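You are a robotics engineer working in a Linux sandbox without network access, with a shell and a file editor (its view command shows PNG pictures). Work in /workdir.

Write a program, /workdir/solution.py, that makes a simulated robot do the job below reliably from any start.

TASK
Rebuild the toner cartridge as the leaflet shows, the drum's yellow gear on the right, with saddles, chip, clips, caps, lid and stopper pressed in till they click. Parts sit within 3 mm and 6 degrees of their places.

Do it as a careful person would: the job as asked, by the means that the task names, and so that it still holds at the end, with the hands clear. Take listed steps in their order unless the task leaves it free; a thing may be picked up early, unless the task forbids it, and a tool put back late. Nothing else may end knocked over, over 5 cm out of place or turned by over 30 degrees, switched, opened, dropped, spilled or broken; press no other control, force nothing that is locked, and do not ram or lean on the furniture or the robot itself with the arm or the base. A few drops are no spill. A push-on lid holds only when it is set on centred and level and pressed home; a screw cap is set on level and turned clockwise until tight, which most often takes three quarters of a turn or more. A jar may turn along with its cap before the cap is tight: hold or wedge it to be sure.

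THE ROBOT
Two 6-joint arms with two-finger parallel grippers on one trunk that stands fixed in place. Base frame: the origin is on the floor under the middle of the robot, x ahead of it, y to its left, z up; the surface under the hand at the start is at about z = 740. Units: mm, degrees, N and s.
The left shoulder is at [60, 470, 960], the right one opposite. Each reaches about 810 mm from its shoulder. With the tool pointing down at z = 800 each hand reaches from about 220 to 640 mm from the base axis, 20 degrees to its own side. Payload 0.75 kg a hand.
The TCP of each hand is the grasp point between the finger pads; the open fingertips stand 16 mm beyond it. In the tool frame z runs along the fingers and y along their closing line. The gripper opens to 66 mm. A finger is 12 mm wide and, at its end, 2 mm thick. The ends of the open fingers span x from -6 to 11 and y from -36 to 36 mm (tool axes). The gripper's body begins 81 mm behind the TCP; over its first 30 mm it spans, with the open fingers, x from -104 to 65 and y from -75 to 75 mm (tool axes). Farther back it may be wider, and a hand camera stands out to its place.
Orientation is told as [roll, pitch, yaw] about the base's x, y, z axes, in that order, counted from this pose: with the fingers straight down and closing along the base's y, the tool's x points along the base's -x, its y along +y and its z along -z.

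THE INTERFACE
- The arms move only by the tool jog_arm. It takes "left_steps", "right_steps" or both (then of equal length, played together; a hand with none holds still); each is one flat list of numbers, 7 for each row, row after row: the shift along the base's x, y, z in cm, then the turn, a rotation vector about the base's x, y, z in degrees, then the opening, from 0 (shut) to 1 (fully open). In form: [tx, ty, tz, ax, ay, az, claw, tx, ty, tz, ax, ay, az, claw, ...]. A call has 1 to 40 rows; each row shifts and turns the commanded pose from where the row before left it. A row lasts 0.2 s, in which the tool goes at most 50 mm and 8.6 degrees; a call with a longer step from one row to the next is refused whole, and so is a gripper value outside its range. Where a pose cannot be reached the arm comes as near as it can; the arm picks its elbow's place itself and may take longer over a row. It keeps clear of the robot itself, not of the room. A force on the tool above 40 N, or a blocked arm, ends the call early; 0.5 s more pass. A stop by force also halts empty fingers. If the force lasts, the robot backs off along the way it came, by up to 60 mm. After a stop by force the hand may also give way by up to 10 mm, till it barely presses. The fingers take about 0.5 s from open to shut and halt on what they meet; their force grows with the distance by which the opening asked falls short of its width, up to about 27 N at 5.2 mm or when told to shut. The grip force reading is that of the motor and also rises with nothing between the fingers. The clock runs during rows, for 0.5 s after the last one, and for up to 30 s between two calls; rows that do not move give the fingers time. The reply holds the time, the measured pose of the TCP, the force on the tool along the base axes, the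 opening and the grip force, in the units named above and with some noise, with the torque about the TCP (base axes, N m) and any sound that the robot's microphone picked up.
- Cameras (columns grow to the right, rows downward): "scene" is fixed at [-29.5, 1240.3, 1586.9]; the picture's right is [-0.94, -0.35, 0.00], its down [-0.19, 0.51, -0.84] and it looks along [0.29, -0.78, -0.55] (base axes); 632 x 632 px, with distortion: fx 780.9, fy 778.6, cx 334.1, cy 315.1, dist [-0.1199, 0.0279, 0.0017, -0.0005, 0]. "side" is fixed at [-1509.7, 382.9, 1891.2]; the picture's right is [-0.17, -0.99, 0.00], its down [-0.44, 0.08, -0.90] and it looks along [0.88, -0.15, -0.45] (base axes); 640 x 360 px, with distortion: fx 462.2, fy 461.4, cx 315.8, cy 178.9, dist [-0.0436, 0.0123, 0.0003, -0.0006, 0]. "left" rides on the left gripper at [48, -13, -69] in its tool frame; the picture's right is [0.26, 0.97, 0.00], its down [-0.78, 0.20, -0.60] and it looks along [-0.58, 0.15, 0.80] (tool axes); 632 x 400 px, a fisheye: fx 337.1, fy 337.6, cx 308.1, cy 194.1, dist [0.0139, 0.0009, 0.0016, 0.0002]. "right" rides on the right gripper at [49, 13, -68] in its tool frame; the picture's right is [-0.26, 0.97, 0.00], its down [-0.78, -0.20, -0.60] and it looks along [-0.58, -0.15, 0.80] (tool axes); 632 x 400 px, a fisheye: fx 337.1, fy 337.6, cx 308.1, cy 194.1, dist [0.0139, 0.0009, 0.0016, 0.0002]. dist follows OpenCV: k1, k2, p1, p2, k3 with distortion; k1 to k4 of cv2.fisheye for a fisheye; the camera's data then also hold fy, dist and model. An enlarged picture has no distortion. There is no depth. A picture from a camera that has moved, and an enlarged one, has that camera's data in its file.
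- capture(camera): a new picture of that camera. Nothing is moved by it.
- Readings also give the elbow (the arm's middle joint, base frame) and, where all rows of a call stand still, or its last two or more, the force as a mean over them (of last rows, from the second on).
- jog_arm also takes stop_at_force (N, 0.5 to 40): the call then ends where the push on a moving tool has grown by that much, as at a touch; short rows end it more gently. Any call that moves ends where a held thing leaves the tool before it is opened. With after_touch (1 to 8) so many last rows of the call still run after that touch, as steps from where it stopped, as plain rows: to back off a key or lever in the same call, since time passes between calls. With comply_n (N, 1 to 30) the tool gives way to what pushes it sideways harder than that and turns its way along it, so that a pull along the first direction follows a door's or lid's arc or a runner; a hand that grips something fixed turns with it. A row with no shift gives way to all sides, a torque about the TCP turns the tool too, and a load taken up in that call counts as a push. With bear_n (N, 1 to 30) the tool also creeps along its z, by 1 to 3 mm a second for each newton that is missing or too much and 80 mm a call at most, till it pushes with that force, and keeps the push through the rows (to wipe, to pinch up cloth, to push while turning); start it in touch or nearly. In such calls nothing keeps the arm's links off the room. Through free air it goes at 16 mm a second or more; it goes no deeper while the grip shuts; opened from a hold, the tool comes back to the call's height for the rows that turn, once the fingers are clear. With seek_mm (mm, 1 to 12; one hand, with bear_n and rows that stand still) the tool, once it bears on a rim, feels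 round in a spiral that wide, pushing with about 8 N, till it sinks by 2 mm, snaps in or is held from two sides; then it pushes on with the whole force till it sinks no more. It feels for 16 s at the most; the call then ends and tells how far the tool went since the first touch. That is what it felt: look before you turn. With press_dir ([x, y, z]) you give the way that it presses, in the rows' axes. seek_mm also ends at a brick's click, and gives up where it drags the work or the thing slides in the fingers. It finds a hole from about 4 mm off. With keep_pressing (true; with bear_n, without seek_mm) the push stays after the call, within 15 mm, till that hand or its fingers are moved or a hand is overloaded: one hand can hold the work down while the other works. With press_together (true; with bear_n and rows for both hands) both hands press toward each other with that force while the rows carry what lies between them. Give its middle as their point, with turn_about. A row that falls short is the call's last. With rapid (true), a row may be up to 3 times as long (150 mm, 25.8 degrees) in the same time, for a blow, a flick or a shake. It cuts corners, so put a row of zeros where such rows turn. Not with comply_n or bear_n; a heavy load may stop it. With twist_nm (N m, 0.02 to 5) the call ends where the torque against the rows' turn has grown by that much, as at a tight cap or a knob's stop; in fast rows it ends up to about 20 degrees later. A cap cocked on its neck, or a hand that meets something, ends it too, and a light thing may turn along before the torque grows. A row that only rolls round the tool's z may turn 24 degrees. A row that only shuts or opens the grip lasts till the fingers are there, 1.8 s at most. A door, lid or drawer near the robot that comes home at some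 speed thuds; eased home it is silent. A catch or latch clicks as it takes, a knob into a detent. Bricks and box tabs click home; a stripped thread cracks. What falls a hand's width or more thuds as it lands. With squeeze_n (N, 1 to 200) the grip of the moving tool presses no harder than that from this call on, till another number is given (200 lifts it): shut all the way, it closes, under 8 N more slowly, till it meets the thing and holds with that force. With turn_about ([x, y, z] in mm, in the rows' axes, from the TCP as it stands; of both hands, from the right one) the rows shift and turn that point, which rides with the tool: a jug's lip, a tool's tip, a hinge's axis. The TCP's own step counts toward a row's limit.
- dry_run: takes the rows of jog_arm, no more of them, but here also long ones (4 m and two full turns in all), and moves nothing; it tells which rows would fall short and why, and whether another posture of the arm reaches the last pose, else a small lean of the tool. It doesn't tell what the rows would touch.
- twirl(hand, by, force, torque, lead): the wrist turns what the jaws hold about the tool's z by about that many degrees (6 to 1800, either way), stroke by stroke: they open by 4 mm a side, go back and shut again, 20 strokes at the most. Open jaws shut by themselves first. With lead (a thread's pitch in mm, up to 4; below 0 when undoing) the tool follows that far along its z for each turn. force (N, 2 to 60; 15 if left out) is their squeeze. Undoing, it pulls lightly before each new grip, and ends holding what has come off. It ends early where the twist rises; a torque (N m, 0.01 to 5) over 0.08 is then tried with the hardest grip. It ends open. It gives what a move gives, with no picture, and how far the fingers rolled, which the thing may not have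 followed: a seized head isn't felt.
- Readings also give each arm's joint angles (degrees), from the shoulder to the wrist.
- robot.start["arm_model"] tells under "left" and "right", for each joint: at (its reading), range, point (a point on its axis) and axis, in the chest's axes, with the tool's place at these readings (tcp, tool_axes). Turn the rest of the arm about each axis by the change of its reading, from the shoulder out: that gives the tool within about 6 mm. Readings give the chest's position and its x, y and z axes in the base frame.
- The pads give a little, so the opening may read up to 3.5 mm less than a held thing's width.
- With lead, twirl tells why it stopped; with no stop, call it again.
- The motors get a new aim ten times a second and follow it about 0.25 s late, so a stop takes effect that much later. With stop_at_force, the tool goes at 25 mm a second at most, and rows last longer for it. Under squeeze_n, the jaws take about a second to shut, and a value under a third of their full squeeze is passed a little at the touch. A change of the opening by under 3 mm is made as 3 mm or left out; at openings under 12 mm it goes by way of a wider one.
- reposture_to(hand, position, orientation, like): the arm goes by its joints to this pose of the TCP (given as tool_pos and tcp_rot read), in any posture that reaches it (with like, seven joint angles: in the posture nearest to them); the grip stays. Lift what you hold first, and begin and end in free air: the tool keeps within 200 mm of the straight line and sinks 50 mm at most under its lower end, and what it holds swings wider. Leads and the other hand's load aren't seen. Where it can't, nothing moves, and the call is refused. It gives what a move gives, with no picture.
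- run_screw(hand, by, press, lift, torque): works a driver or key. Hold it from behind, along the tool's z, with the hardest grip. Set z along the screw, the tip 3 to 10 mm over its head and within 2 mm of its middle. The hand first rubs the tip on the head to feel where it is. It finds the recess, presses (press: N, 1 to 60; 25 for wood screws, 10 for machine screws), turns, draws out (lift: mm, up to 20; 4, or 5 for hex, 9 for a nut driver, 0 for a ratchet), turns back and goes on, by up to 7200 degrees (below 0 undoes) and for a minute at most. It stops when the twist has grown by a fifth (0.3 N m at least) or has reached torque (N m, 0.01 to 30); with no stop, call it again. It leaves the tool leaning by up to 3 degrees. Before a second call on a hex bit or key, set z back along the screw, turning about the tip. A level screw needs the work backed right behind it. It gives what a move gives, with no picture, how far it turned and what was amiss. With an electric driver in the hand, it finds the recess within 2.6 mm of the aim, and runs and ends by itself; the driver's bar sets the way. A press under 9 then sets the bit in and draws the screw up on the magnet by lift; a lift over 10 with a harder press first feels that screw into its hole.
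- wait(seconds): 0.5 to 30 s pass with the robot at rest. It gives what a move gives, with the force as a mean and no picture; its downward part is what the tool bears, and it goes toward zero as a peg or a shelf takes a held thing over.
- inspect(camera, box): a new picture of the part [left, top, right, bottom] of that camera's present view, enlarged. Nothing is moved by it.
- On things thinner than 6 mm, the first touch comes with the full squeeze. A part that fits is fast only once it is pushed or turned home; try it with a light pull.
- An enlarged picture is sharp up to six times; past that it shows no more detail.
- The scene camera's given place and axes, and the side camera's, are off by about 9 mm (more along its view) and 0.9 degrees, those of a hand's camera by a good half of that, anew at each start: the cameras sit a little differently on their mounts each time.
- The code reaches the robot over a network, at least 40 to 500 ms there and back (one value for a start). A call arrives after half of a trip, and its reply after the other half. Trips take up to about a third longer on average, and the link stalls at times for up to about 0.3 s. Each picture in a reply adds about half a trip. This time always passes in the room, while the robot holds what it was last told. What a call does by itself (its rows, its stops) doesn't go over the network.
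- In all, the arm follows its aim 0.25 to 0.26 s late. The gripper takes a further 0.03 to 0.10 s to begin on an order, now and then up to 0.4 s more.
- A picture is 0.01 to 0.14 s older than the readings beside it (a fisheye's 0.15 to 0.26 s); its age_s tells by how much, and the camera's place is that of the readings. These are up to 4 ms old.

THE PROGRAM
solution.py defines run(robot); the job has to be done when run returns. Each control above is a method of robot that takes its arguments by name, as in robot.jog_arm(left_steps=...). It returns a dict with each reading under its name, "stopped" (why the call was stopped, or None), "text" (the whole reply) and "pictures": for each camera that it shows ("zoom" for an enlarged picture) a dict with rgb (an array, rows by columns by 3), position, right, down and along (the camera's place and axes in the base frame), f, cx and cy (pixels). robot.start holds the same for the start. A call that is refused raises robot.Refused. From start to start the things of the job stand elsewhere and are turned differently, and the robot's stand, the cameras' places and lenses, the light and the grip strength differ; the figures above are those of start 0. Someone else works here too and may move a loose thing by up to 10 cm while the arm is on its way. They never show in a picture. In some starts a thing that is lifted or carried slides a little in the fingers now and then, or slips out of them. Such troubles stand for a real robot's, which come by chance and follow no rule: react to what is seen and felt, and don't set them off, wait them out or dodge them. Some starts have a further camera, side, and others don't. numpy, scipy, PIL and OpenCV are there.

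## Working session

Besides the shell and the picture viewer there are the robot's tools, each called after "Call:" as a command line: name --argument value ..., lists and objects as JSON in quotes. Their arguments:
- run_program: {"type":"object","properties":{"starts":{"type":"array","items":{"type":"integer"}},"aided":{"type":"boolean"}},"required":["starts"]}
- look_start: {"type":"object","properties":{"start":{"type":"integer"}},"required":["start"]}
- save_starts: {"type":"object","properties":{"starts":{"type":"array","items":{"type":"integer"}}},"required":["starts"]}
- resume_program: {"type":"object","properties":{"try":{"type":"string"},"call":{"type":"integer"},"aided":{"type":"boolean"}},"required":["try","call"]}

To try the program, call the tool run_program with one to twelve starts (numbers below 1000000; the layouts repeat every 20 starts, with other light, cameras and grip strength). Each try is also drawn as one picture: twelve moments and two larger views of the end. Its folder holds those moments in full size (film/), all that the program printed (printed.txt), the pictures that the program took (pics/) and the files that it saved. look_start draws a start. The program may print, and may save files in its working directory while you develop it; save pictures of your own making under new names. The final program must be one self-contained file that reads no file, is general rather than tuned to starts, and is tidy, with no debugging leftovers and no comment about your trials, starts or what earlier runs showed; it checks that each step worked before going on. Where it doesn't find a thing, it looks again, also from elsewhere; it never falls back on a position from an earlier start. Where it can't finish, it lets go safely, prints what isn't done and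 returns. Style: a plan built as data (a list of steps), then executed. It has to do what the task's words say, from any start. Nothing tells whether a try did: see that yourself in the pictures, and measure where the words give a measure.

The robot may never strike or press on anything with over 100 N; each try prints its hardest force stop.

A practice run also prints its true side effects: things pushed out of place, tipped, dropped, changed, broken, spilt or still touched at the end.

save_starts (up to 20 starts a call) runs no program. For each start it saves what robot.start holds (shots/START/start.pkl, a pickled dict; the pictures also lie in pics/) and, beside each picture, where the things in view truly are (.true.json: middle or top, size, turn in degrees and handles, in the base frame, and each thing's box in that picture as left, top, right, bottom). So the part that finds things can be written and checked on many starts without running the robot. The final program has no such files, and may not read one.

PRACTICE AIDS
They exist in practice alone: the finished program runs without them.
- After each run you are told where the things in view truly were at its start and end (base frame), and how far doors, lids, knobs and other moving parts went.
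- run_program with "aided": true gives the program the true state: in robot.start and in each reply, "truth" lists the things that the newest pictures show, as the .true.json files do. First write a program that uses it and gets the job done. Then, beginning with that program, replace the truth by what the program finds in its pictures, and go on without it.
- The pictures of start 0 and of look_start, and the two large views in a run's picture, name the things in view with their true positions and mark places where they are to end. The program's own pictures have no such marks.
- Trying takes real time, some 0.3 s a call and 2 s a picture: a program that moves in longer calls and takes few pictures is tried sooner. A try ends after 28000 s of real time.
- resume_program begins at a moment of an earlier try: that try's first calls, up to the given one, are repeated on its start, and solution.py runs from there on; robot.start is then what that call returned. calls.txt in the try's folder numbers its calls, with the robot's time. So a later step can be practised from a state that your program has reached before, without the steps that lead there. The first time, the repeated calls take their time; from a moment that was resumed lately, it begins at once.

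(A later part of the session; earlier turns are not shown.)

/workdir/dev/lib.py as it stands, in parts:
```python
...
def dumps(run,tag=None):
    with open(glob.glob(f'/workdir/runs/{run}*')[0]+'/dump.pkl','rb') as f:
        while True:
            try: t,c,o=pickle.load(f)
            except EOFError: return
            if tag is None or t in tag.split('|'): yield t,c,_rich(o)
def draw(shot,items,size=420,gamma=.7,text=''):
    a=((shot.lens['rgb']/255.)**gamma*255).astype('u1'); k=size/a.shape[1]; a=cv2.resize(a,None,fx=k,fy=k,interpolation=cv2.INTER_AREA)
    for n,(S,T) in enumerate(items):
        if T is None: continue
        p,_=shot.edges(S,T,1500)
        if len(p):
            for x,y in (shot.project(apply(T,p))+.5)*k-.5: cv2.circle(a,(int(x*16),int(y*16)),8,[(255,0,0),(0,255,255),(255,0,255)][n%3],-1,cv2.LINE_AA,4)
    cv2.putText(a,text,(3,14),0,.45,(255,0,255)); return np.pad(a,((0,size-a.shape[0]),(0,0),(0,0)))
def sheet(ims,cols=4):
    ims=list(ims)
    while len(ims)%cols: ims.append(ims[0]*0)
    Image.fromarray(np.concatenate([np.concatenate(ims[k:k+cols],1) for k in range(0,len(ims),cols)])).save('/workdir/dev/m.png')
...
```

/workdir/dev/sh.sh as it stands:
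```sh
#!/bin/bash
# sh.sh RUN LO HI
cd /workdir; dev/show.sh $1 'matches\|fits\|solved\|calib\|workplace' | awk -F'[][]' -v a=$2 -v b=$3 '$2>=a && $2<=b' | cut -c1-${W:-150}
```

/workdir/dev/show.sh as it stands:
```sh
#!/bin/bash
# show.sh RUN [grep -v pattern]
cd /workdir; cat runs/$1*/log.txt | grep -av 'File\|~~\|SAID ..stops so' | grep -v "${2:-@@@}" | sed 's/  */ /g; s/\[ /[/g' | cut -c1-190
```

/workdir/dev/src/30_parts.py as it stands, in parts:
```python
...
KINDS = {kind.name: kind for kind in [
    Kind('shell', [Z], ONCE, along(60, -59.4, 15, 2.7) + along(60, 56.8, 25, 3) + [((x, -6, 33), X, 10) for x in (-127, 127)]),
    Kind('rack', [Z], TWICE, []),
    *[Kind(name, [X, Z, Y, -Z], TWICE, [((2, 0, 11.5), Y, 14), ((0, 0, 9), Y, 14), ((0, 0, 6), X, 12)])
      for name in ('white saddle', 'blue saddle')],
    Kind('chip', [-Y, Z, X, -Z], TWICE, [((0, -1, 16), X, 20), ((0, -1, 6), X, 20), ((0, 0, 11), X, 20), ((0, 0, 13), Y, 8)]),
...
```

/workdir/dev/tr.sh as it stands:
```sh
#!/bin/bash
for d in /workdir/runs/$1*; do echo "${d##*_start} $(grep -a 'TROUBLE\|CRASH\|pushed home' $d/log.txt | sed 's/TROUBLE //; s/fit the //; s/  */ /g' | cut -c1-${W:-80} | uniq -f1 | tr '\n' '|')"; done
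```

Call:
run_program --starts '[66,67,68,69,70,71,72,78,83,85]'

```text
start 66: the program ran to its end; ended at 3528 s after 1021 calls; force stops 0; side effects: none; picture: runs/044_start66/film.png
truly, at the start (base frame, mm): cartridge shell middle [520.0, -105.0, 763.0], turned -86.0 degrees; charge roller middle [358.0, 265.0, 762.0], turned -119.0 degrees; toner auger middle [403.0, 240.0, 763.0], turned -119.0 degrees; developer roller middle [448.0, 214.0, 763.0], turned -119.0 degrees; imaging drum middle [494.0, 189.0, 768.0], turned -119.0 degrees; drum wiper middle [340.0, -514.0, 746.0], turned -58.0 degrees; drum cover middle [589.0, -422.0, 745.0], turned 85.0 degrees; white roller saddle middle [389.0, 16.0, 746.0], turned 137.0 degrees; wiper clip middle [408.0, -189.0, 746.0], turned 62.0 degrees; bearing cap middle [304.0, -5.0, 746.0], turned -75.0 degrees; blue roller saddle middle [405.0, -100.0, 747.0], turned -66.0 degrees; wiper clip middle [391.0, -263.0, 746.0], turned 98.0 degrees; bearing cap middle [328.0, -138.0, 746.0], turned -164.0 degrees; counter chip middle [410.0, -151.0, 751.0], turned -65.0 degrees; hopper lid middle [487.0, -394.0, 750.0], turned -89.0 degrees; hopper stopper middle [274.0, -291.0, 750.0], turned 113.0 degrees
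truly, at the end (base frame, mm): cartridge shell middle [407.0, -72.0, 763.0], turned -90.0 degrees; charge roller middle [388.0, -71.0, 756.0], turned 90.0 degrees; toner auger middle [455.0, -72.0, 756.0], turned 90.0 degrees; developer roller middle [420.0, -73.0, 767.0], turned 90.0 degrees; imaging drum middle [399.0, -72.0, 772.0], turned -90.0 degrees; drum wiper middle [373.0, -72.0, 776.0], turned -90.0 degrees; drum cover middle [408.0, -72.0, 790.0], turned 90.0 degrees; white roller saddle middle [388.0, 36.0, 751.0], turned -90.0 degrees; wiper clip middle [368.0, 40.0, 779.0], turned 114.0 degrees; bearing cap middle [408.0, -199.0, 790.0], turned -90.0 degrees; blue roller saddle middle [388.0, -180.0, 751.0], turned -90.0 degrees; wiper clip middle [368.0, -184.0, 779.0], turned 15.0 degrees; bearing cap middle [408.0, 56.0, 790.0], turned -90.0 degrees; counter chip middle [347.0, -2.0, 755.0], turned -91.0 degrees; hopper lid middle [455.0, -72.0, 777.0], turned -90.0 degrees; hopper stopper middle [455.0, -157.0, 781.0], turned 120.0 degrees
The cartridge is rebuilt.

start 67: the program ran to its end; ended at 3294 s after 967 calls; force stops 0; side effects: none; picture: runs/044_start67/film.png
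truly, at the start (base frame, mm): cartridge shell middle [494.0, 40.0, 763.0], turned -90.0 degrees; charge roller middle [378.0, 335.0, 762.0], turned -76.0 degrees; toner auger middle [429.0, 348.0, 763.0], turned -76.0 degrees; developer roller middle [479.0, 360.0, 763.0], turned -76.0 degrees; imaging drum middle [646.0, 413.0, 752.0], turned -76.0 degrees; drum wiper middle [629.0, -275.0, 746.0], turned -101.0 degrees; drum cover middle [513.0, -287.0, 745.0], turned -95.0 degrees; white roller saddle middle [268.0, 106.0, 746.0], turned 26.0 degrees; wiper clip middle [383.0, -22.0, 746.0], turned 160.0 degrees; bearing cap middle [317.0, 53.0, 746.0], turned 54.0 degrees; blue roller saddle middle [338.0, 144.0, 746.0], turned 51.0 degrees; wiper clip middle [329.0, -34.0, 746.0], turned -36.0 degrees; bearing cap middle [382.0, -77.0, 746.0], turned 106.0 degrees; counter chip middle [386.0, 140.0, 744.0], turned 94.0 degrees; hopper lid middle [417.0, -246.0, 750.0], turned 83.0 degrees; hopper stopper middle [331.0, -164.0, 750.0], turned -88.0 degrees
truly, at the end (base frame, mm): cartridge shell middle [392.0, 32.0, 763.0], turned -90.0 degrees; charge roller middle [373.0, 31.0, 756.0], turned -90.0 degrees; toner auger middle [440.0, 32.0, 756.0], turned 90.0 degrees; developer roller middle [405.0, 32.0, 767.0], turned -90.0 degrees; imaging drum middle [384.0, 31.0, 772.0], turned -90.0 degrees; drum wiper middle [358.0, 32.0, 776.0], turned -90.0 degrees; drum cover middle [393.0, 32.0, 790.0], turned 90.0 degrees; wiper clip middle [354.0, -80.0, 779.0], turned -74.0 degrees; bearing cap middle [392.0, 159.0, 790.0], turned -90.0 degrees; blue roller saddle middle [374.0, -76.0, 751.0], turned 90.0 degrees; wiper clip middle [353.0, 144.0, 779.0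], turned -34.0 degrees; bearing cap middle [393.0, -96.0, 790.0], turned -90.0 degrees; counter chip middle [332.0, 101.0, 755.0], turned -90.0 degrees; hopper lid middle [440.0, 32.0, 777.0], turned -90.0 degrees; hopper stopper middle [440.0, -53.0, 781.0], turned 150.0 degrees; roller rest middle [455.0, 354.0, 754.0], turned -76.0 degrees
The cartridge is rebuilt.

start 68: the program ran to its end; ended at 3724 s after 1114 calls; force stops 0; side effects: none; picture: runs/044_start68/film.png
truly, at the start (base frame, mm): cartridge shell middle [553.0, -36.0, 763.0], turned -101.0 degrees; charge roller middle [444.0, 242.0, 762.0], turned -76.0 degrees; toner auger middle [494.0, 255.0, 763.0], turned -76.0 degrees; developer roller middle [545.0, 268.0, 763.0], turned -76.0 degrees; imaging drum middle [595.0, 281.0, 768.0], turned -76.0 degrees; drum wiper middle [357.0, -391.0, 746.0], turned -116.0 degrees; drum cover middle [650.0, -392.0, 745.0], turned -32.0 degrees; white roller saddle middle [302.0, 160.0, 746.0], turned 89.0 degrees; wiper clip middle [423.0, -83.0, 746.0], turned 166.0 degrees; bearing cap middle [303.0, 10.0, 746.0], turned -44.0 degrees; blue roller saddle middle [401.0, -18.0, 746.0], turned 24.0 degrees; wiper clip middle [337.0, -228.0, 746.0], turned 104.0 degrees; bearing cap middle [299.0, -99.0, 746.0], turned -126.0 degrees; counter chip middle [381.0, -86.0, 744.0], turned 132.0 degrees; hopper lid middle [460.0, -360.0, 750.0], turned -90.0 degrees; hopper stopper middle [320.0, -160.0, 750.0], turned 107.0 degrees
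truly, at the end (base frame, mm): cartridge shell middle [392.0, -17.0, 763.0], turned -90.0 degrees; charge roller middle [374.0, -17.0, 756.0], turned 90.0 degrees; toner auger middle [441.0, -18.0, 756.0], turned 90.0 degrees; developer roller middle [406.0, -18.0, 767.0], turned 90.0 degrees; imaging drum middle [385.0, -17.0, 772.0], turned -90.0 degrees; drum wiper middle [359.0, -17.0, 776.0], turned -90.0 degrees; drum cover middle [394.0, -16.0, 790.0], turned 90.0 degrees; white roller saddle middle [374.0, 91.0, 751.0], turned -90.0 degrees; wiper clip middle [354.0, -129.0, 779.0], turned -95.0 degrees; bearing cap middle [393.0, -144.0, 790.0], turned -90.0 degrees; blue roller saddle middle [374.0, -125.0, 751.0], turned 90.0 degrees; wiper clip middle [354.0, 95.0, 779.0], turned -30.0 degrees; bearing cap middle [394.0, 111.0, 790.0], turned -90.0 degrees; counter chip middle [333.0, 53.0, 755.0], turned -90.0 degrees; hopper lid middle [441.0, -17.0, 777.0], turned -90.0 degrees; hopper stopper middle [441.0, -102.0, 781.0], turned -1.0 degrees
The cartridge is rebuilt.

start 69: the program ran to its end; ended at 3317 s after 961 calls; force stops 0; side effects: none; picture: runs/044_start69/film.png
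truly, at the start (base frame, mm): cartridge shell middle [554.0, -23.0, 763.0], turned -85.0 degrees; charge roller middle [423.0, 253.0, 762.0], turned -80.0 degrees; toner auger middle [474.0, 262.0, 763.0], turned -80.0 degrees; developer roller middle [526.0, 272.0, 763.0], turned -80.0 degrees; imaging drum middle [577.0, 281.0, 768.0], turned -80.0 degrees; drum wiper middle [363.0, -390.0, 746.0], turned 101.0 degrees; drum cover middle [563.0, -356.0, 745.0], turned -74.0 degrees; white roller saddle middle [304.0, -51.0, 746.0], turned -94.0 degrees; wiper clip middle [351.0, -126.0, 746.0], turned 172.0 degrees; bearing cap middle [390.0, -4.0, 746.0], turned 175.0 degrees; blue roller saddle middle [431.0, 65.0, 746.0], turned 22.0 degrees; wiper clip middle [344.0, -186.0, 746.0], turned -178.0 degrees; bearing cap middle [285.0, -134.0, 746.0], turned -41.0 degrees; counter chip middle [373.0, -73.0, 744.0], turned 175.0 degrees; hopper lid middle [450.0, -309.0, 750.0], turned -90.0 degrees; hopper stopper middle [295.0, -326.0, 750.0], turned -164.0 degrees
truly, at the end (base frame, mm): cartridge shell middle [400.0, -7.0, 763.0], turned -90.0 degrees; charge roller middle [381.0, -8.0, 756.0], turned 90.0 degrees; toner auger middle [449.0, -7.0, 756.0], turned 90.0 degrees; developer roller middle [413.0, -7.0, 767.0], turned 90.0 degrees; imaging drum middle [392.0, -8.0, 772.0], turned -90.0 degrees; drum wiper middle [366.0, -7.0, 776.0], turned -90.0 degrees; drum cover middle [401.0, -7.0, 790.0], turned -90.0 degrees; white roller saddle middle [382.0, 101.0, 751.0], turned -90.0 degrees; wiper clip middle [361.0, -119.0, 779.0], turned 31.0 degrees; bearing cap middle [400.0, -135.0, 790.0], turned -90.0 degrees; blue roller saddle middle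 [381.0, -115.0, 751.0], turned 90.0 degrees; wiper clip middle [362.0, 105.0, 779.0], turned -48.0 degrees; bearing cap middle [401.0, 120.0, 790.0], turned -90.0 degrees; counter chip middle [341.0, 63.0, 755.0], turned -90.0 degrees; hopper lid middle [448.0, -8.0, 777.0], turned -90.0 degrees; hopper stopper middle [448.0, -93.0, 781.0], turned 61.0 degrees
The cartridge is rebuilt.

start 70: the program ran to its end; ended at 3813 s after 1165 calls; force stops 0; side effects: none; picture: runs/044_start70/film.png
truly, at the start (base frame, mm): cartridge shell middle [511.0, 46.0, 763.0], turned 73.0 degrees; charge roller middle [441.0, 409.0, 762.0], turned -109.0 degrees; toner auger middle [490.0, 392.0, 763.0], turned -109.0 degrees; developer roller middle [539.0, 375.0, 763.0], turned -109.0 degrees; imaging drum middle [589.0, 359.0, 768.0], turned -109.0 degrees; drum wiper middle [272.0, 136.0, 746.0], turned -88.0 degrees; drum cover middle [663.0, -308.0, 745.0], turned 167.0 degrees; white roller saddle middle [462.0, 222.0, 746.0], turned -90.0 degrees; wiper clip middle [361.0, -17.0, 746.0], turned 92.0 degrees; bearing cap middle [325.0, 97.0, 750.0], turned -3.0 degrees; blue roller saddle middle [497.0, 223.0, 747.0], turned -61.0 degrees; wiper clip middle [299.0, -115.0, 746.0], turned 170.0 degrees; bearing cap middle [335.0, -88.0, 750.0], turned 5.0 degrees; counter chip middle [367.0, 26.0, 744.0], turned -135.0 degrees; hopper lid middle [465.0, -265.0, 750.0], turned -91.0 degrees; hopper stopper middle [389.0, -138.0, 750.0], turned -108.0 degrees
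truly, at the end (base frame, mm): cartridge shell middle [383.0, -7.0, 763.0], turned 90.0 degrees; charge roller middle [401.0, -8.0, 756.0], turned -90.0 degrees; toner auger middle [334.0, -7.0, 756.0], turned 90.0 degrees; developer roller middle [369.0, -8.0, 767.0], turned -90.0 degrees; imaging drum middle [390.0, -7.0, 772.0], turned 90.0 degrees; drum wiper middle [417.0, -8.0, 776.0], turned 90.0 degrees; drum cover middle [381.0, -8.0, 790.0], turned -90.0 degrees; white roller saddle middle [401.0, -115.0, 751.0], turned 90.0 degrees; wiper clip middle [422.0, 105.0, 779.0], turned -16.0 degrees; bearing cap middle [382.0, 120.0, 790.0], turned -90.0 degrees; blue roller saddle middle [402.0, 101.0, 751.0], turned 90.0 degrees; wiper clip middle [421.0, -119.0, 779.0], turned -15.0 degrees; bearing cap middle [381.0, -135.0, 790.0], turned 90.0 degrees; counter chip middle [442.0, -77.0, 755.0], turned 90.0 degrees; hopper lid middle [334.0, -7.0, 777.0], turned 90.0 degrees; hopper stopper middle [334.0, 78.0, 781.0], turned 28.0 degrees
The cartridge is rebuilt.

start 71: the program ran to its end; ended at 3124 s after 975 calls; force stops 0; side effects: none; picture: runs/044_start71/film.png
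truly, at the start (base frame, mm): cartridge shell middle [543.0, 38.0, 763.0], turned -91.0 degrees; charge roller middle [338.0, 354.0, 762.0], turned -80.0 degrees; toner auger middle [389.0, 363.0, 763.0], turned -80.0 degrees; developer roller middle [440.0, 373.0, 763.0], turned -80.0 degrees; imaging drum middle [608.0, 417.0, 752.0], turned -71.0 degrees; drum wiper middle [310.0, -354.0, 746.0], turned 84.0 degrees; drum cover middle [612.0, -276.0, 745.0], turned -70.0 degrees; white roller saddle middle [372.0, 165.0, 746.0], turned 89.0 degrees; wiper clip middle [388.0, -19.0, 746.0], turned -44.0 degrees; bearing cap middle [328.0, 32.0, 746.0], turned 86.0 degrees; blue roller saddle middle [398.0, 102.0, 747.0], turned -93.0 degrees; wiper clip middle [441.0, -31.0, 746.0], turned 52.0 degrees; bearing cap middle [320.0, -50.0, 746.0], turned -171.0 degrees; counter chip middle [435.0, 40.0, 744.0], turned 110.0 degrees; hopper lid middle [486.0, -262.0, 750.0], turned -88.0 degrees; hopper stopper middle [286.0, -144.0, 750.0], turned 2.0 degrees
truly, at the end (base frame, mm): cartridge shell middle [399.0, 12.0, 763.0], turned -90.0 degrees; charge roller middle [380.0, 11.0, 756.0], turned -90.0 degrees; toner auger middle [447.0, 12.0, 756.0], turned 90.0 degrees; developer roller middle [412.0, 11.0, 767.0], turned 90.0 degrees; imaging drum middle [391.0, 12.0, 772.0], turned -90.0 degrees; drum wiper middle [364.0, 12.0, 776.0], turned -90.0 degrees; drum cover middle [400.0, 12.0, 790.0], turned 90.0 degrees; wiper clip middle [361.0, -100.0, 779.0], turned -110.0 degrees; bearing cap middle [400.0, -116.0, 790.0], turned 90.0 degrees; blue roller saddle middle [380.0, -96.0, 751.0], turned 90.0 degrees; wiper clip middle [360.0, 124.0, 779.0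], turned 59.0 degrees; bearing cap middle [399.0, 140.0, 790.0], turned -90.0 degrees; counter chip middle [339.0, 82.0, 755.0], turned -90.0 degrees; hopper lid middle [447.0, 12.0, 777.0], turned -90.0 degrees; hopper stopper middle [447.0, -73.0, 781.0], turned -89.0 degrees; roller rest middle [414.0, 368.0, 754.0], turned -80.0 degrees
The cartridge is rebuilt.

start 72: the program ran to its end; ended at 3161 s after 987 calls; force stops 0; side effects: none; picture: runs/044_start72/film.png
truly, at the start (base frame, mm): cartridge shell middle [520.0, -69.0, 763.0], turned -80.0 degrees; charge roller middle [329.0, 313.0, 762.0], turned -109.0 degrees; toner auger middle [378.0, 296.0, 763.0], turned -109.0 degrees; developer roller middle [427.0, 279.0, 763.0], turned -109.0 degrees; imaging drum middle [547.0, 282.0, 752.0], turned -99.0 degrees; drum wiper middle [380.0, -414.0, 746.0], turned -79.0 degrees; drum cover middle [581.0, -451.0, 745.0], turned -116.0 degrees; white roller saddle middle [390.0, 126.0, 746.0], turned 118.0 degrees; wiper clip middle [343.0, -17.0, 746.0], turned -164.0 degrees; bearing cap middle [330.0, 36.0, 746.0], turned -71.0 degrees; blue roller saddle middle [431.0, 97.0, 746.0], turned -98.0 degrees; wiper clip middle [391.0, -169.0, 746.0], turned -92.0 degrees; bearing cap middle [403.0, -54.0, 746.0], turned -175.0 degrees; counter chip middle [313.0, -93.0, 744.0], turned 137.0 degrees; hopper lid middle [458.0, -372.0, 750.0], turned -90.0 degrees; hopper stopper middle [310.0, -223.0, 750.0], turned -88.0 degrees
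truly, at the end (base frame, mm): cartridge shell middle [401.0, -11.0, 763.0], turned -90.0 degrees; charge roller middle [383.0, -11.0, 756.0], turned 90.0 degrees; toner auger middle [450.0, -12.0, 756.0], turned 90.0 degrees; developer roller middle [414.0, -12.0, 767.0], turned 90.0 degrees; imaging drum middle [394.0, -12.0, 772.0], turned -90.0 degrees; drum wiper middle [367.0, -12.0, 776.0], turned -90.0 degrees; drum cover middle [403.0, -10.0, 790.0], turned 90.0 degrees; wiper clip middle [362.0, -123.0, 779.0], turned 121.0 degrees; bearing cap middle [403.0, 116.0, 790.0], turned -90.0 degrees; blue roller saddle middle [382.0, -119.0, 751.0], turned 90.0 degrees; wiper clip middle [363.0, 101.0, 779.0], turned 173.0 degrees; bearing cap middle [402.0, -139.0, 790.0], turned -90.0 degrees; counter chip middle [342.0, 59.0, 755.0], turned 90.0 degrees; hopper lid middle [450.0, -11.0, 777.0], turned -90.0 degrees; hopper stopper middle [449.0, -96.0, 781.0], turned 140.0 degrees; roller rest middle [403.0, 288.0, 754.0], turned -109.0 degrees
calibrate the arms on the shell: the shell has been moved
The cartridge is rebuilt.

start 78: the program ran to its end; ended at 3270 s after 898 calls; force stops 0; side effects: none; picture: runs/044_start78/film.png
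truly, at the start (base frame, mm): cartridge shell middle [578.0, -10.0, 763.0], turned 97.0 degrees; charge roller middle [413.0, 284.0, 762.0], turned -69.0 degrees; toner auger middle [461.0, 303.0, 763.0], turned -69.0 degrees; developer roller middle [510.0, 321.0, 763.0], turned -69.0 degrees; imaging drum middle [585.0, 409.0, 756.0], turned 92.0 degrees; drum wiper middle [421.0, -351.0, 746.0], turned -106.0 degrees; drum cover middle [626.0, -325.0, 745.0], turned -97.0 degrees; white roller saddle middle [330.0, 134.0, 746.0], turned 129.0 degrees; wiper clip middle [333.0, -100.0, 746.0], turned -159.0 degrees; bearing cap middle [357.0, 75.0, 746.0], turned 171.0 degrees; blue roller saddle middle [469.0, 127.0, 746.0], turned -118.0 degrees; wiper clip middle [431.0, -134.0, 746.0], turned 37.0 degrees; bearing cap middle [384.0, 3.0, 746.0], turned -75.0 degrees; counter chip middle [443.0, -80.0, 744.0], turned 52.0 degrees; hopper lid middle [505.0, -317.0, 750.0], turned -89.0 degrees; hopper stopper middle [324.0, -189.0, 750.0], turned -30.0 degrees
truly, at the end (base frame, mm): cartridge shell middle [395.0, 0.0, 763.0], turned 89.0 degrees; charge roller middle [413.0, -1.0, 756.0], turned 89.0 degrees; toner auger middle [460.0, 303.0, 763.0], turned -69.0 degrees; developer roller middle [379.0, -16.0, 768.0], turned 81.0 degrees; imaging drum middle [584.0, 409.0, 756.0], turned 92.0 degrees; drum wiper middle [421.0, -351.0, 746.0], turned -106.0 degrees; drum cover middle [626.0, -325.0, 745.0], turned -97.0 degrees; white roller saddle middle [412.0, -108.0, 751.0], turned 89.0 degrees; wiper clip middle [325.0, 317.0, 746.0], turned 88.0 degrees; bearing cap middle [461.0, 483.0, 746.0], turned 68.0 degrees; blue roller saddle middle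 [415.0, 108.0, 751.0], turned -91.0 degrees; wiper clip middle [444.0, -195.0, 746.0], turned 31.0 degrees; bearing cap middle [340.0, 243.0, 746.0], turned -112.0 degrees; counter chip middle [453.0, -71.0, 755.0], turned -91.0 degrees; hopper lid middle [505.0, -317.0, 750.0], turned -89.0 degrees; hopper stopper middle [324.0, -189.0, 750.0], turned -30.0 degrees
Not done: fit the developer roller, fit the drum, fit the auger, fit the lid, fit the wiper, fit the

start 83: the program ran to its end; ended at 3059 s after 976 calls; force stops 0; side effects: none; picture: runs/044_start83/film.png
truly, at the start (base frame, mm): cartridge shell middle [531.0, 5.0, 763.0], turned -87.0 degrees; charge roller middle [461.0, 291.0, 762.0], turned -70.0 degrees; toner auger middle [510.0, 309.0, 763.0], turned -70.0 degrees; developer roller middle [559.0, 326.0, 763.0], turned -70.0 degrees; imaging drum middle [608.0, 344.0, 768.0], turned -70.0 degrees; drum wiper middle [404.0, -422.0, 746.0], turned 106.0 degrees; drum cover middle [693.0, -428.0, 745.0], turned 119.0 degrees; white roller saddle middle [353.0, 20.0, 746.0], turned -63.0 degrees; wiper clip middle [403.0, -64.0, 746.0], turned -89.0 degrees; bearing cap middle [314.0, 129.0, 746.0], turned -42.0 degrees; blue roller saddle middle [428.0, 136.0, 747.0], turned -103.0 degrees; wiper clip middle [419.0, -100.0, 746.0], turned -146.0 degrees; bearing cap middle [363.0, -97.0, 746.0], turned -8.0 degrees; counter chip middle [389.0, 31.0, 751.0], turned -97.0 degrees; hopper lid middle [510.0, -310.0, 750.0], turned -90.0 degrees; hopper stopper middle [442.0, -266.0, 750.0], turned 72.0 degrees
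truly, at the end (base frame, mm): cartridge shell middle [414.0, -5.0, 763.0], turned -89.0 degrees; charge roller middle [396.0, -6.0, 756.0], turned 91.0 degrees; toner auger middle [462.0, -4.0, 756.0], turned 91.0 degrees; developer roller middle [428.0, -5.0, 767.0], turned 91.0 degrees; imaging drum middle [406.0, -5.0, 772.0], turned -89.0 degrees; drum wiper middle [379.0, -6.0, 776.0], turned -89.0 degrees; drum cover middle [693.0, -428.0, 745.0], turned 119.0 degrees; white roller saddle middle [394.0, 103.0, 751.0], turned -89.0 degrees; wiper clip middle [377.0, -117.0, 779.0], turned -165.0 degrees; bearing cap middle [417.0, -132.0, 790.0], turned 91.0 degrees; blue roller saddle middle [397.0, -113.0, 751.0], turned 91.0 degrees; wiper clip middle [374.0, 107.0, 779.0], turned -29.0 degrees; bearing cap middle [413.0, 123.0, 790.0], turned -89.0 degrees; counter chip middle [354.0, 64.0, 755.0], turned 91.0 degrees; hopper lid middle [463.0, -4.0, 777.0], turned -89.0 degrees; hopper stopper middle [464.0, -89.0, 781.0], turned -102.0 degrees
Not done: fit the cover, draw the hands back.

start 85: the program ran to its end; ended at 3255 s after 1062 calls; force stops 0; side effects: none; picture: runs/044_start85/film.png
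truly, at the start (base frame, mm): cartridge shell middle [464.0, -24.0, 763.0], turned -84.0 degrees; charge roller middle [371.0, 257.0, 762.0], turned -86.0 degrees; toner auger middle [423.0, 261.0, 763.0], turned -86.0 degrees; developer roller middle [475.0, 264.0, 763.0], turned -86.0 degrees; imaging drum middle [527.0, 267.0, 768.0], turned -86.0 degrees; drum wiper middle [334.0, -360.0, 746.0], turned -90.0 degrees; drum cover middle [542.0, -319.0, 745.0], turned -111.0 degrees; white roller saddle middle [271.0, 96.0, 746.0], turned -162.0 degrees; wiper clip middle [349.0, -80.0, 746.0], turned -97.0 degrees; bearing cap middle [271.0, 5.0, 746.0], turned -54.0 degrees; blue roller saddle middle [291.0, -42.0, 746.0], turned -87.0 degrees; wiper clip middle [411.0, -185.0, 746.0], turned 174.0 degrees; bearing cap middle [329.0, -166.0, 746.0], turned 94.0 degrees; counter chip middle [355.0, 37.0, 744.0], turned -174.0 degrees; hopper lid middle [390.0, -378.0, 750.0], turned -93.0 degrees; hopper stopper middle [282.0, -107.0, 750.0], turned -51.0 degrees
truly, at the end (base frame, mm): cartridge shell middle [396.0, -26.0, 763.0], turned -89.0 degrees; charge roller middle [378.0, -26.0, 756.0], turned 91.0 degrees; toner auger middle [445.0, -26.0, 756.0], turned 91.0 degrees; developer roller middle [410.0, -27.0, 767.0], turned 91.0 degrees; imaging drum middle [389.0, -26.0, 772.0], turned -89.0 degrees; drum wiper middle [362.0, -26.0, 776.0], turned -89.0 degrees; drum cover middle [398.0, -26.0, 790.0], turned 90.0 degrees; white roller saddle middle [377.0, 82.0, 751.0], turned -89.0 degrees; wiper clip middle [359.0, -138.0, 779.0], turned 126.0 degrees; bearing cap middle [396.0, 102.0, 790.0], turned 91.0 degrees; blue roller saddle middle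 [379.0, -134.0, 751.0], turned 91.0 degrees; wiper clip middle [357.0, 86.0, 779.0], turned 75.0 degrees; bearing cap middle [399.0, -153.0, 790.0], turned -90.0 degrees; counter chip middle [336.0, 43.0, 755.0], turned 90.0 degrees; hopper lid middle [445.0, -25.0, 777.0], turned -89.0 degrees; hopper stopper middle [446.0, -110.0, 781.0], turned -149.0 degrees
The cartridge is rebuilt.
```

```bash
cd /workdir; sort -k3 -n dev/mem.txt | head -3; sort -k7 -n dev/mem.txt | tail -2; W=110 dev/tr.sh 044 | cut -c1-900; W=150 dev/sh.sh 044_start78 470 640 | grep -v "close in\|approach\|press " | head -90
```

```text
22:30:48 MemAvailable: 816924 kB 21 3549824 357288
22:30:44 MemAvailable: 854652 kB 21 3518224 357288
22:30:31 MemAvailable: 866660 kB 21 3504632 357288
22:52:53 MemAvailable: 1722760 kB 17 2384804 465872
22:46:30 MemAvailable: 1376724 kB 21 2921528 470488
66 [368] white saddle: the white saddle sits askew in the fingers|
67 [876] clip: the clip sits askew in the fingers|
68 [361] white saddle: the white saddle sits askew in the fingers|[826] pushed home cap True [-0.27 -0.12 -0.38]|[937] clip: the clip cannot be made out in the hand|[980] clip: the clip sits askew in the fingers|[1023] clip: the clip cannot be made out in the hand|
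69 [198] chip: the cap is not where it was|
70 [859] clip: the clip is not where it was|[899] clip: the clip sits askew in the fingers|[1043] clip: the clip does not go into its place|
71 [535] drum: the drum is not where it was|[925] pushed home clip True [ 0.11 -0.83 0.87]|
72 [50] calibrate the arms on the shell: the shell has been moved|
78 [556] developer roller: the developer roller has not sunk into its seat|[575] developer roller: the right arm was stopped: stopped in row 7 (right hand): the held thing left the tool|[674] developer roller: the developer roller is nowhere to be seen|[738] developer roller: the developer roller is not where it was|[755] developer roller: the fingers missed the developer roller|[839] developer roller: the developer roller is nowhere to be seen|[890] developer roller: no grasp takes the developer roller from where it lies to its place|[898] Not done: developer roller, fit the drum, fit the auger, fit the lid, fit the wiper, fit the stopper, fi|
83 [349] white saddle: the white saddle sits askew in the fingers|[422] pushed home white saddle True [ 1.96 -1.77 6.49]|[944] cover: no grasp takes the cover from where it lies to its place|[976] Not done: cover, draw the hands back.|
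85 [162] chip: the fingers missed the chip|[928] clip: the clip does not go into its place|
[470] shell [0.03 1.15 0.55 0.04 -0. -0.02]
[470] in hand charge roller 1.0 [-0.19 -0.08 0.49 -0. -0.83 -0. ] 10.9 True
[470] joint 0.86 1.0 [0.04 1.15 0.6 0.06 -0.01 -0.01]
[473] observer True
[477] shell [0.05 -0.2 0.16 0.01 -0.03 -0.04] [-0.35 0.29 0.85 0.03 0.15 0.02]
[477] in hand charge roller 0.91 [-0.24 -0. -0.28 0.28 0.49 -0.09] 10.9 True
[477] joint 0.72 0.92 [0.04 -0.2 0.15 0.04 -0.03 -0.07]
[481] down (0, 0) [-0.93 -0.22 1.36 -0.93 -1.62 2. ]
[487] shell [0.58 -0.37 -0.12 -0.02 -0.04 0.09] [-0.36 -0.19 0.7 0.05 0.43 0.24]
[487] in hand charge roller 0.98 [0. -0.09 -0.35 -0.13 0.41 0.01] 10.9 True
[487] joint 0.73 0.99 [0.6 -0.37 -0.12 -0.03 -0.04 0.08]
[487] rests [-1.01 -0.4 0.21 -0.99 -1.36 2.98]
[495] shell [0.2 -0.22 -0.12 0. 0.01 0. ] [-0.75 0.26 0.98 0.13 0.45 0.14]
[495] joint 0.69 0.93 [0.3 -0.17 0.08 0.09 -0.01 -0.04]
[495] seated 0.93 [-0.94 0.08 0.23 -0.94 -0.38 0.22]
[498] find shell 0.66 [-0.61 0.45 0.16 0.18 -0.05 -0.05]
[498] STATE 6
[498] STEP 6 fit the developer roller
[498] plan developer roller 0.63 L(504,319,up2)7°w14=0.1 L(380,-1,up2)12°w14=0.6
[503] last look developer roller 1.26 [0.82 -1.49 0.05 -0.02 -0.01 0.17]
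[503] take developer roller left 26 [0.83 -1.48 0.05 -0.02 -0.01 0.17]
[509] gripped 12.9 14 [0.02 0.48 -0.99 -0.06 -0.1 0.49]
[511] in hand developer roller 1.0 [0.11 0.19 -0.38 -0.03 0.86 0.27] 12.9 True
[515] shell [0.67 -0.27 0.47 0.01 0.03 0.03]
[515] in hand developer roller 0.9 [-0.19 0.2 0.49 0.01 -1.93 0. ] 12.9 True
[515] joint 0.76 0.9 [0.68 -0.28 0.54 0.01 0.03 0.04]
[518] observer True
[521] shell [-0.3 -0.03 0.24 0.05 0.03 0.07] [-0.21 -0.22 0.63 0.02 0.01 -0.03]
[521] in hand developer roller 0.64 [-5.47 -0.34 -0.95 0.02 2.92 -0.18] 12.9 True
[521] joint 0.67 0.64 [-0.3 -0.04 0.22 0.06 0.05 0.08]
[528] down (0, 0) [-2.5 0.65 0.82 -2.49 1.38 3.21]
[533] shell [-0.21 -0.23 0.02 -0.03 -0.06 -0.08] [-0.54 -0.08 0.57 0.13 0.12 0.03]
[533] in hand developer roller 0.52 [0.16 -0.39 -1.95 -0.18 0.84 2.05] 12.9 True
[533] joint 0.61 0.51 [-0.19 -0.23 0.04 -0.04 -0.08 -0.08]
[533] rests [-2.22 -4.18 -1.45 -1.94 5.21 6.27]
[540] shell [0.3 -0.14 0.09 0.03 -0.01 -0.02] [-0.36 0.15 0.55 0.07 0.11 -0.03]
[540] joint 0.64 0.42 [0.32 -0.12 0.19 0.07 -0.01 0.02]
[540] seated 0.42 [0.47 1.98 2.91 0.42 0.33 -2.17]
[547] find shell 0.62 [-0.26 -0.13 1.64 0.61 0.05 -0.04]
[550] observer True
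[556] shell [-0.3 -0.45 1.08 0.12 0.09 -0.01] [-0.65 0.27 -0.52 0.21 0.06 -0.17]
[556] joint 0.71 0.37 [-0.38 -0.49 1.66 0.21 0.23 0.02]
[556] seated 0.37 [0.84 -0.84 19.32 -0.31 1.44 -5.16]
[556] TROUBLE fit the developer roller: the developer roller has not sunk into its seat
[558] STEP 6 fit the developer roller
[560] find shell 0.65 [0.01 -0.41 1.3 0.41 0.22 -0.06]
[562] recognise developer roller 0.64 0.64 [373.41 -0.01 775.76] [-0.09 0. 1. ] 91
[562] plan developer roller 1.03 R(373,0,up2)10°w14=0.4 R(380,-2,up2)12°w14=0.7
[566] last look developer roller 0.92 [-0.39 0.09 0.54 0.01 0. 1.1 ]
[566] take developer roller right 26 [0.33 0.14 0.54 0.01 0. 1.1 ]
[572] gripped 12.3 14 [0.81 0.87 0.49 0.38 0.14 0.19]
[574] in hand developer roller 0.7 [-7.15 -1.11 -3.02 -0.07 -0.17 0.16] 11.8 True
[575] SAID ['stopped in row 7 (right hand): the held thing left the tool; the commanded pose is now the measured one']
[575] TROUBLE fit the developer roller: the right arm was stopped: stopped in row 7 (right hand): the held thing left the tool; the commanded pose is 
[580] STEP 6 fit the developer roller
[583] find shell 0.68 [-4.25 -0.29 1.36 0.16 0.09 -0.34]
[586] recognise developer roller 0.44 0.44 [366.49 6.44 747. ] [-0. 0. 1.] -91
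[604] candidate developer roller 0.32 [737.69 -19.09 747. ]
[607] recognise developer roller 0.36 0.36 [739.86 -14.31 747. ] [0. 0. 1.] 84
[607] candidate developer roller 0.28 [751.88 -119.88 747. ]
[609] recognise developer roller 0.24 0.24 [767.26 -113.85 747. ] [0. 0. 1.] 80
[609] candidate developer roller 0.27 [719.57 -25.01 747. ]
[611] recognise developer roller 0.48 0.48 [729.87 -34.15 747. ] [-0. -0. 1.] -92
[611] candidate developer roller 0.25 [751.38 -158.53 746.99]
[613] recognise developer roller 0.5 0.5 [742.56 -154.63 746.99] [0. -0. 1.] -90
[613] candidate developer roller 0.25 [744.71 80.29 747.01]
[616] recognise developer roller 0.18 0.18 [762.39 72.24 747.01] [0. 0. 1.] -98
[616] candidate developer roller 0.23 [756.26 75.34 747. ]
[618] recognise developer roller 0.23 0.23 [744.94 66.56 747. ] [0. -0. 1.] 93
```

```bash
cd /workdir; export OMP_NUM_THREADS=1 OPENBLAS_NUM_THREADS=1; cat dev/vd.py; python3 dev/vd.py 044_start78 hand 511 533
```

```text
exec(open('/workdir/dev/lib.py').read())
run,tags,lo,hi=sys.argv[1],sys.argv[2],int(sys.argv[3]),int(sys.argv[4])
ims=[]
for t,c,o in dumps(run,tags):
    if lo<=c<=hi:
        for it in (o if isinstance(o[0],list) else [o]):
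            n,shot,a,b=it[:4]
            ims.append(draw(shot,[(max((x.solid for x in shot.screens),key=lambda S:len(S.pieces)) if n=='shell' else KINDS[n].solid,b)] if len(sys.argv)<6 else [],text='%d %s %s'%(c,t,n)))
sheet(ims[:16])
```

View /workdir/dev/m.png

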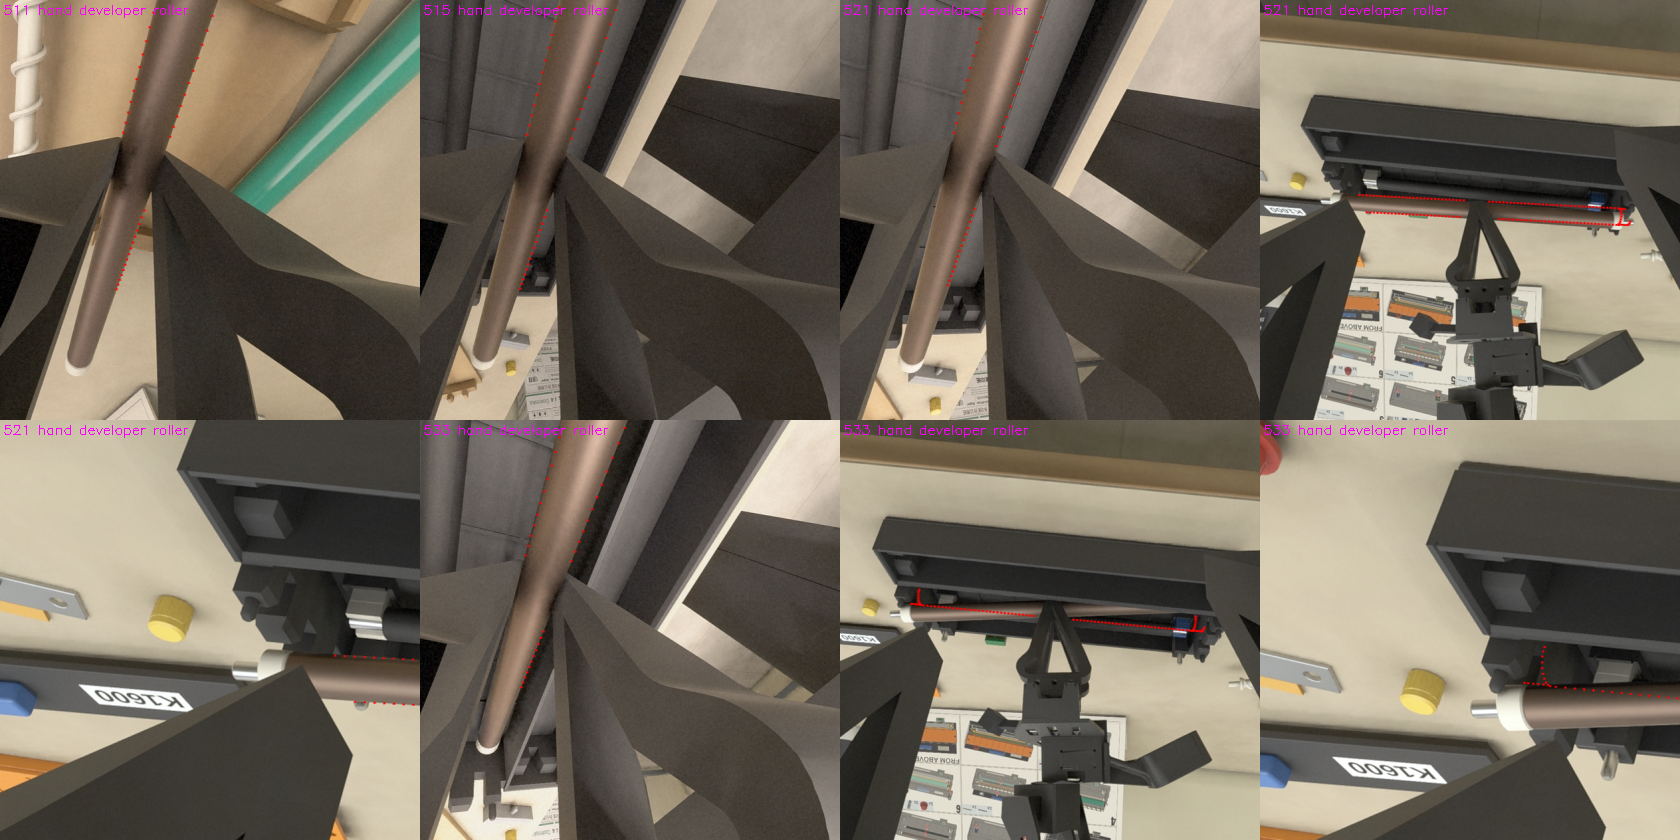

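```bash
cd /workdir; export OMP_NUM_THREADS=1 OPENBLAS_NUM_THREADS=1; grep -a "^\[521\]\|^\[533\]" runs/044_start78/log.txt | cut -c1-220; cat > dev/t_l.py <<'E'
exec(open('/workdir/dev/lib.py').read())
ims=[]
for t,c,o in dumps('044_start78','hand'):
    if c==521:
        S=KINDS[o[0][0]].solid; prior=o[0][2]; shots=[x[1] for x in o]
        for k in (1,2):
            ims.append(draw(shots[k],[(S,prior),(S,o[0][3])],size=632,text=str(c)))
sheet(ims,2)
E
python3 dev/t_l.py
```

```text
[521]       fits [0.78 0.78 0.57]
[521]       fits [0.6  0.61 0.6 ]
[521]       fits [0.6  0.49 0.34 0.35 0.61 0.62 0.61]
[521]     shell [-0.3  -0.03  0.24  0.05  0.03  0.07] [-0.21 -0.22  0.63  0.02  0.01 -0.03]
[521]       fits [0.54 0.57 0.53 0.55 0.51]
[521]       fits [0.54 0.54 0.33 0.53 0.64 0.37 0.52 0.51 0.37 0.53 0.44 0.38 0.55 0.51 0.42 0.48 0.45 0.38 0.5  0.54]
[521]     in hand developer roller 0.64 [-5.47 -0.34 -0.95  0.02  2.92 -0.18] 12.9 True
[521]     joint 0.67 0.64 [-0.3  -0.04  0.22  0.06  0.05  0.08]
[533]       fits [0.81 0.81 0.81]
[533]       fits [0.56 0.56 0.56]
[533]       fits [0.55 0.44 0.55 0.55 0.41 0.55 0.37]
[533]     shell [-0.21 -0.23  0.02 -0.03 -0.06 -0.08] [-0.54 -0.08  0.57  0.13  0.12  0.03]
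[533]       fits [0.44 0.47 0.45 0.47 0.47]
[533]       fits [0.44 0.46 0.43 0.47 0.45 0.43 0.42 0.4  0.42 0.52 0.44 0.49 0.46 0.44 0.45 0.5  0.44 0.47 0.43 0.42]
[533]     in hand developer roller 0.52 [ 0.16 -0.39 -1.95 -0.18  0.84  2.05] 12.9 True
[533]     joint 0.61 0.51 [-0.19 -0.23  0.04 -0.04 -0.08 -0.08]
[533]   rests [-2.22 -4.18 -1.45 -1.94  5.21  6.27]
```

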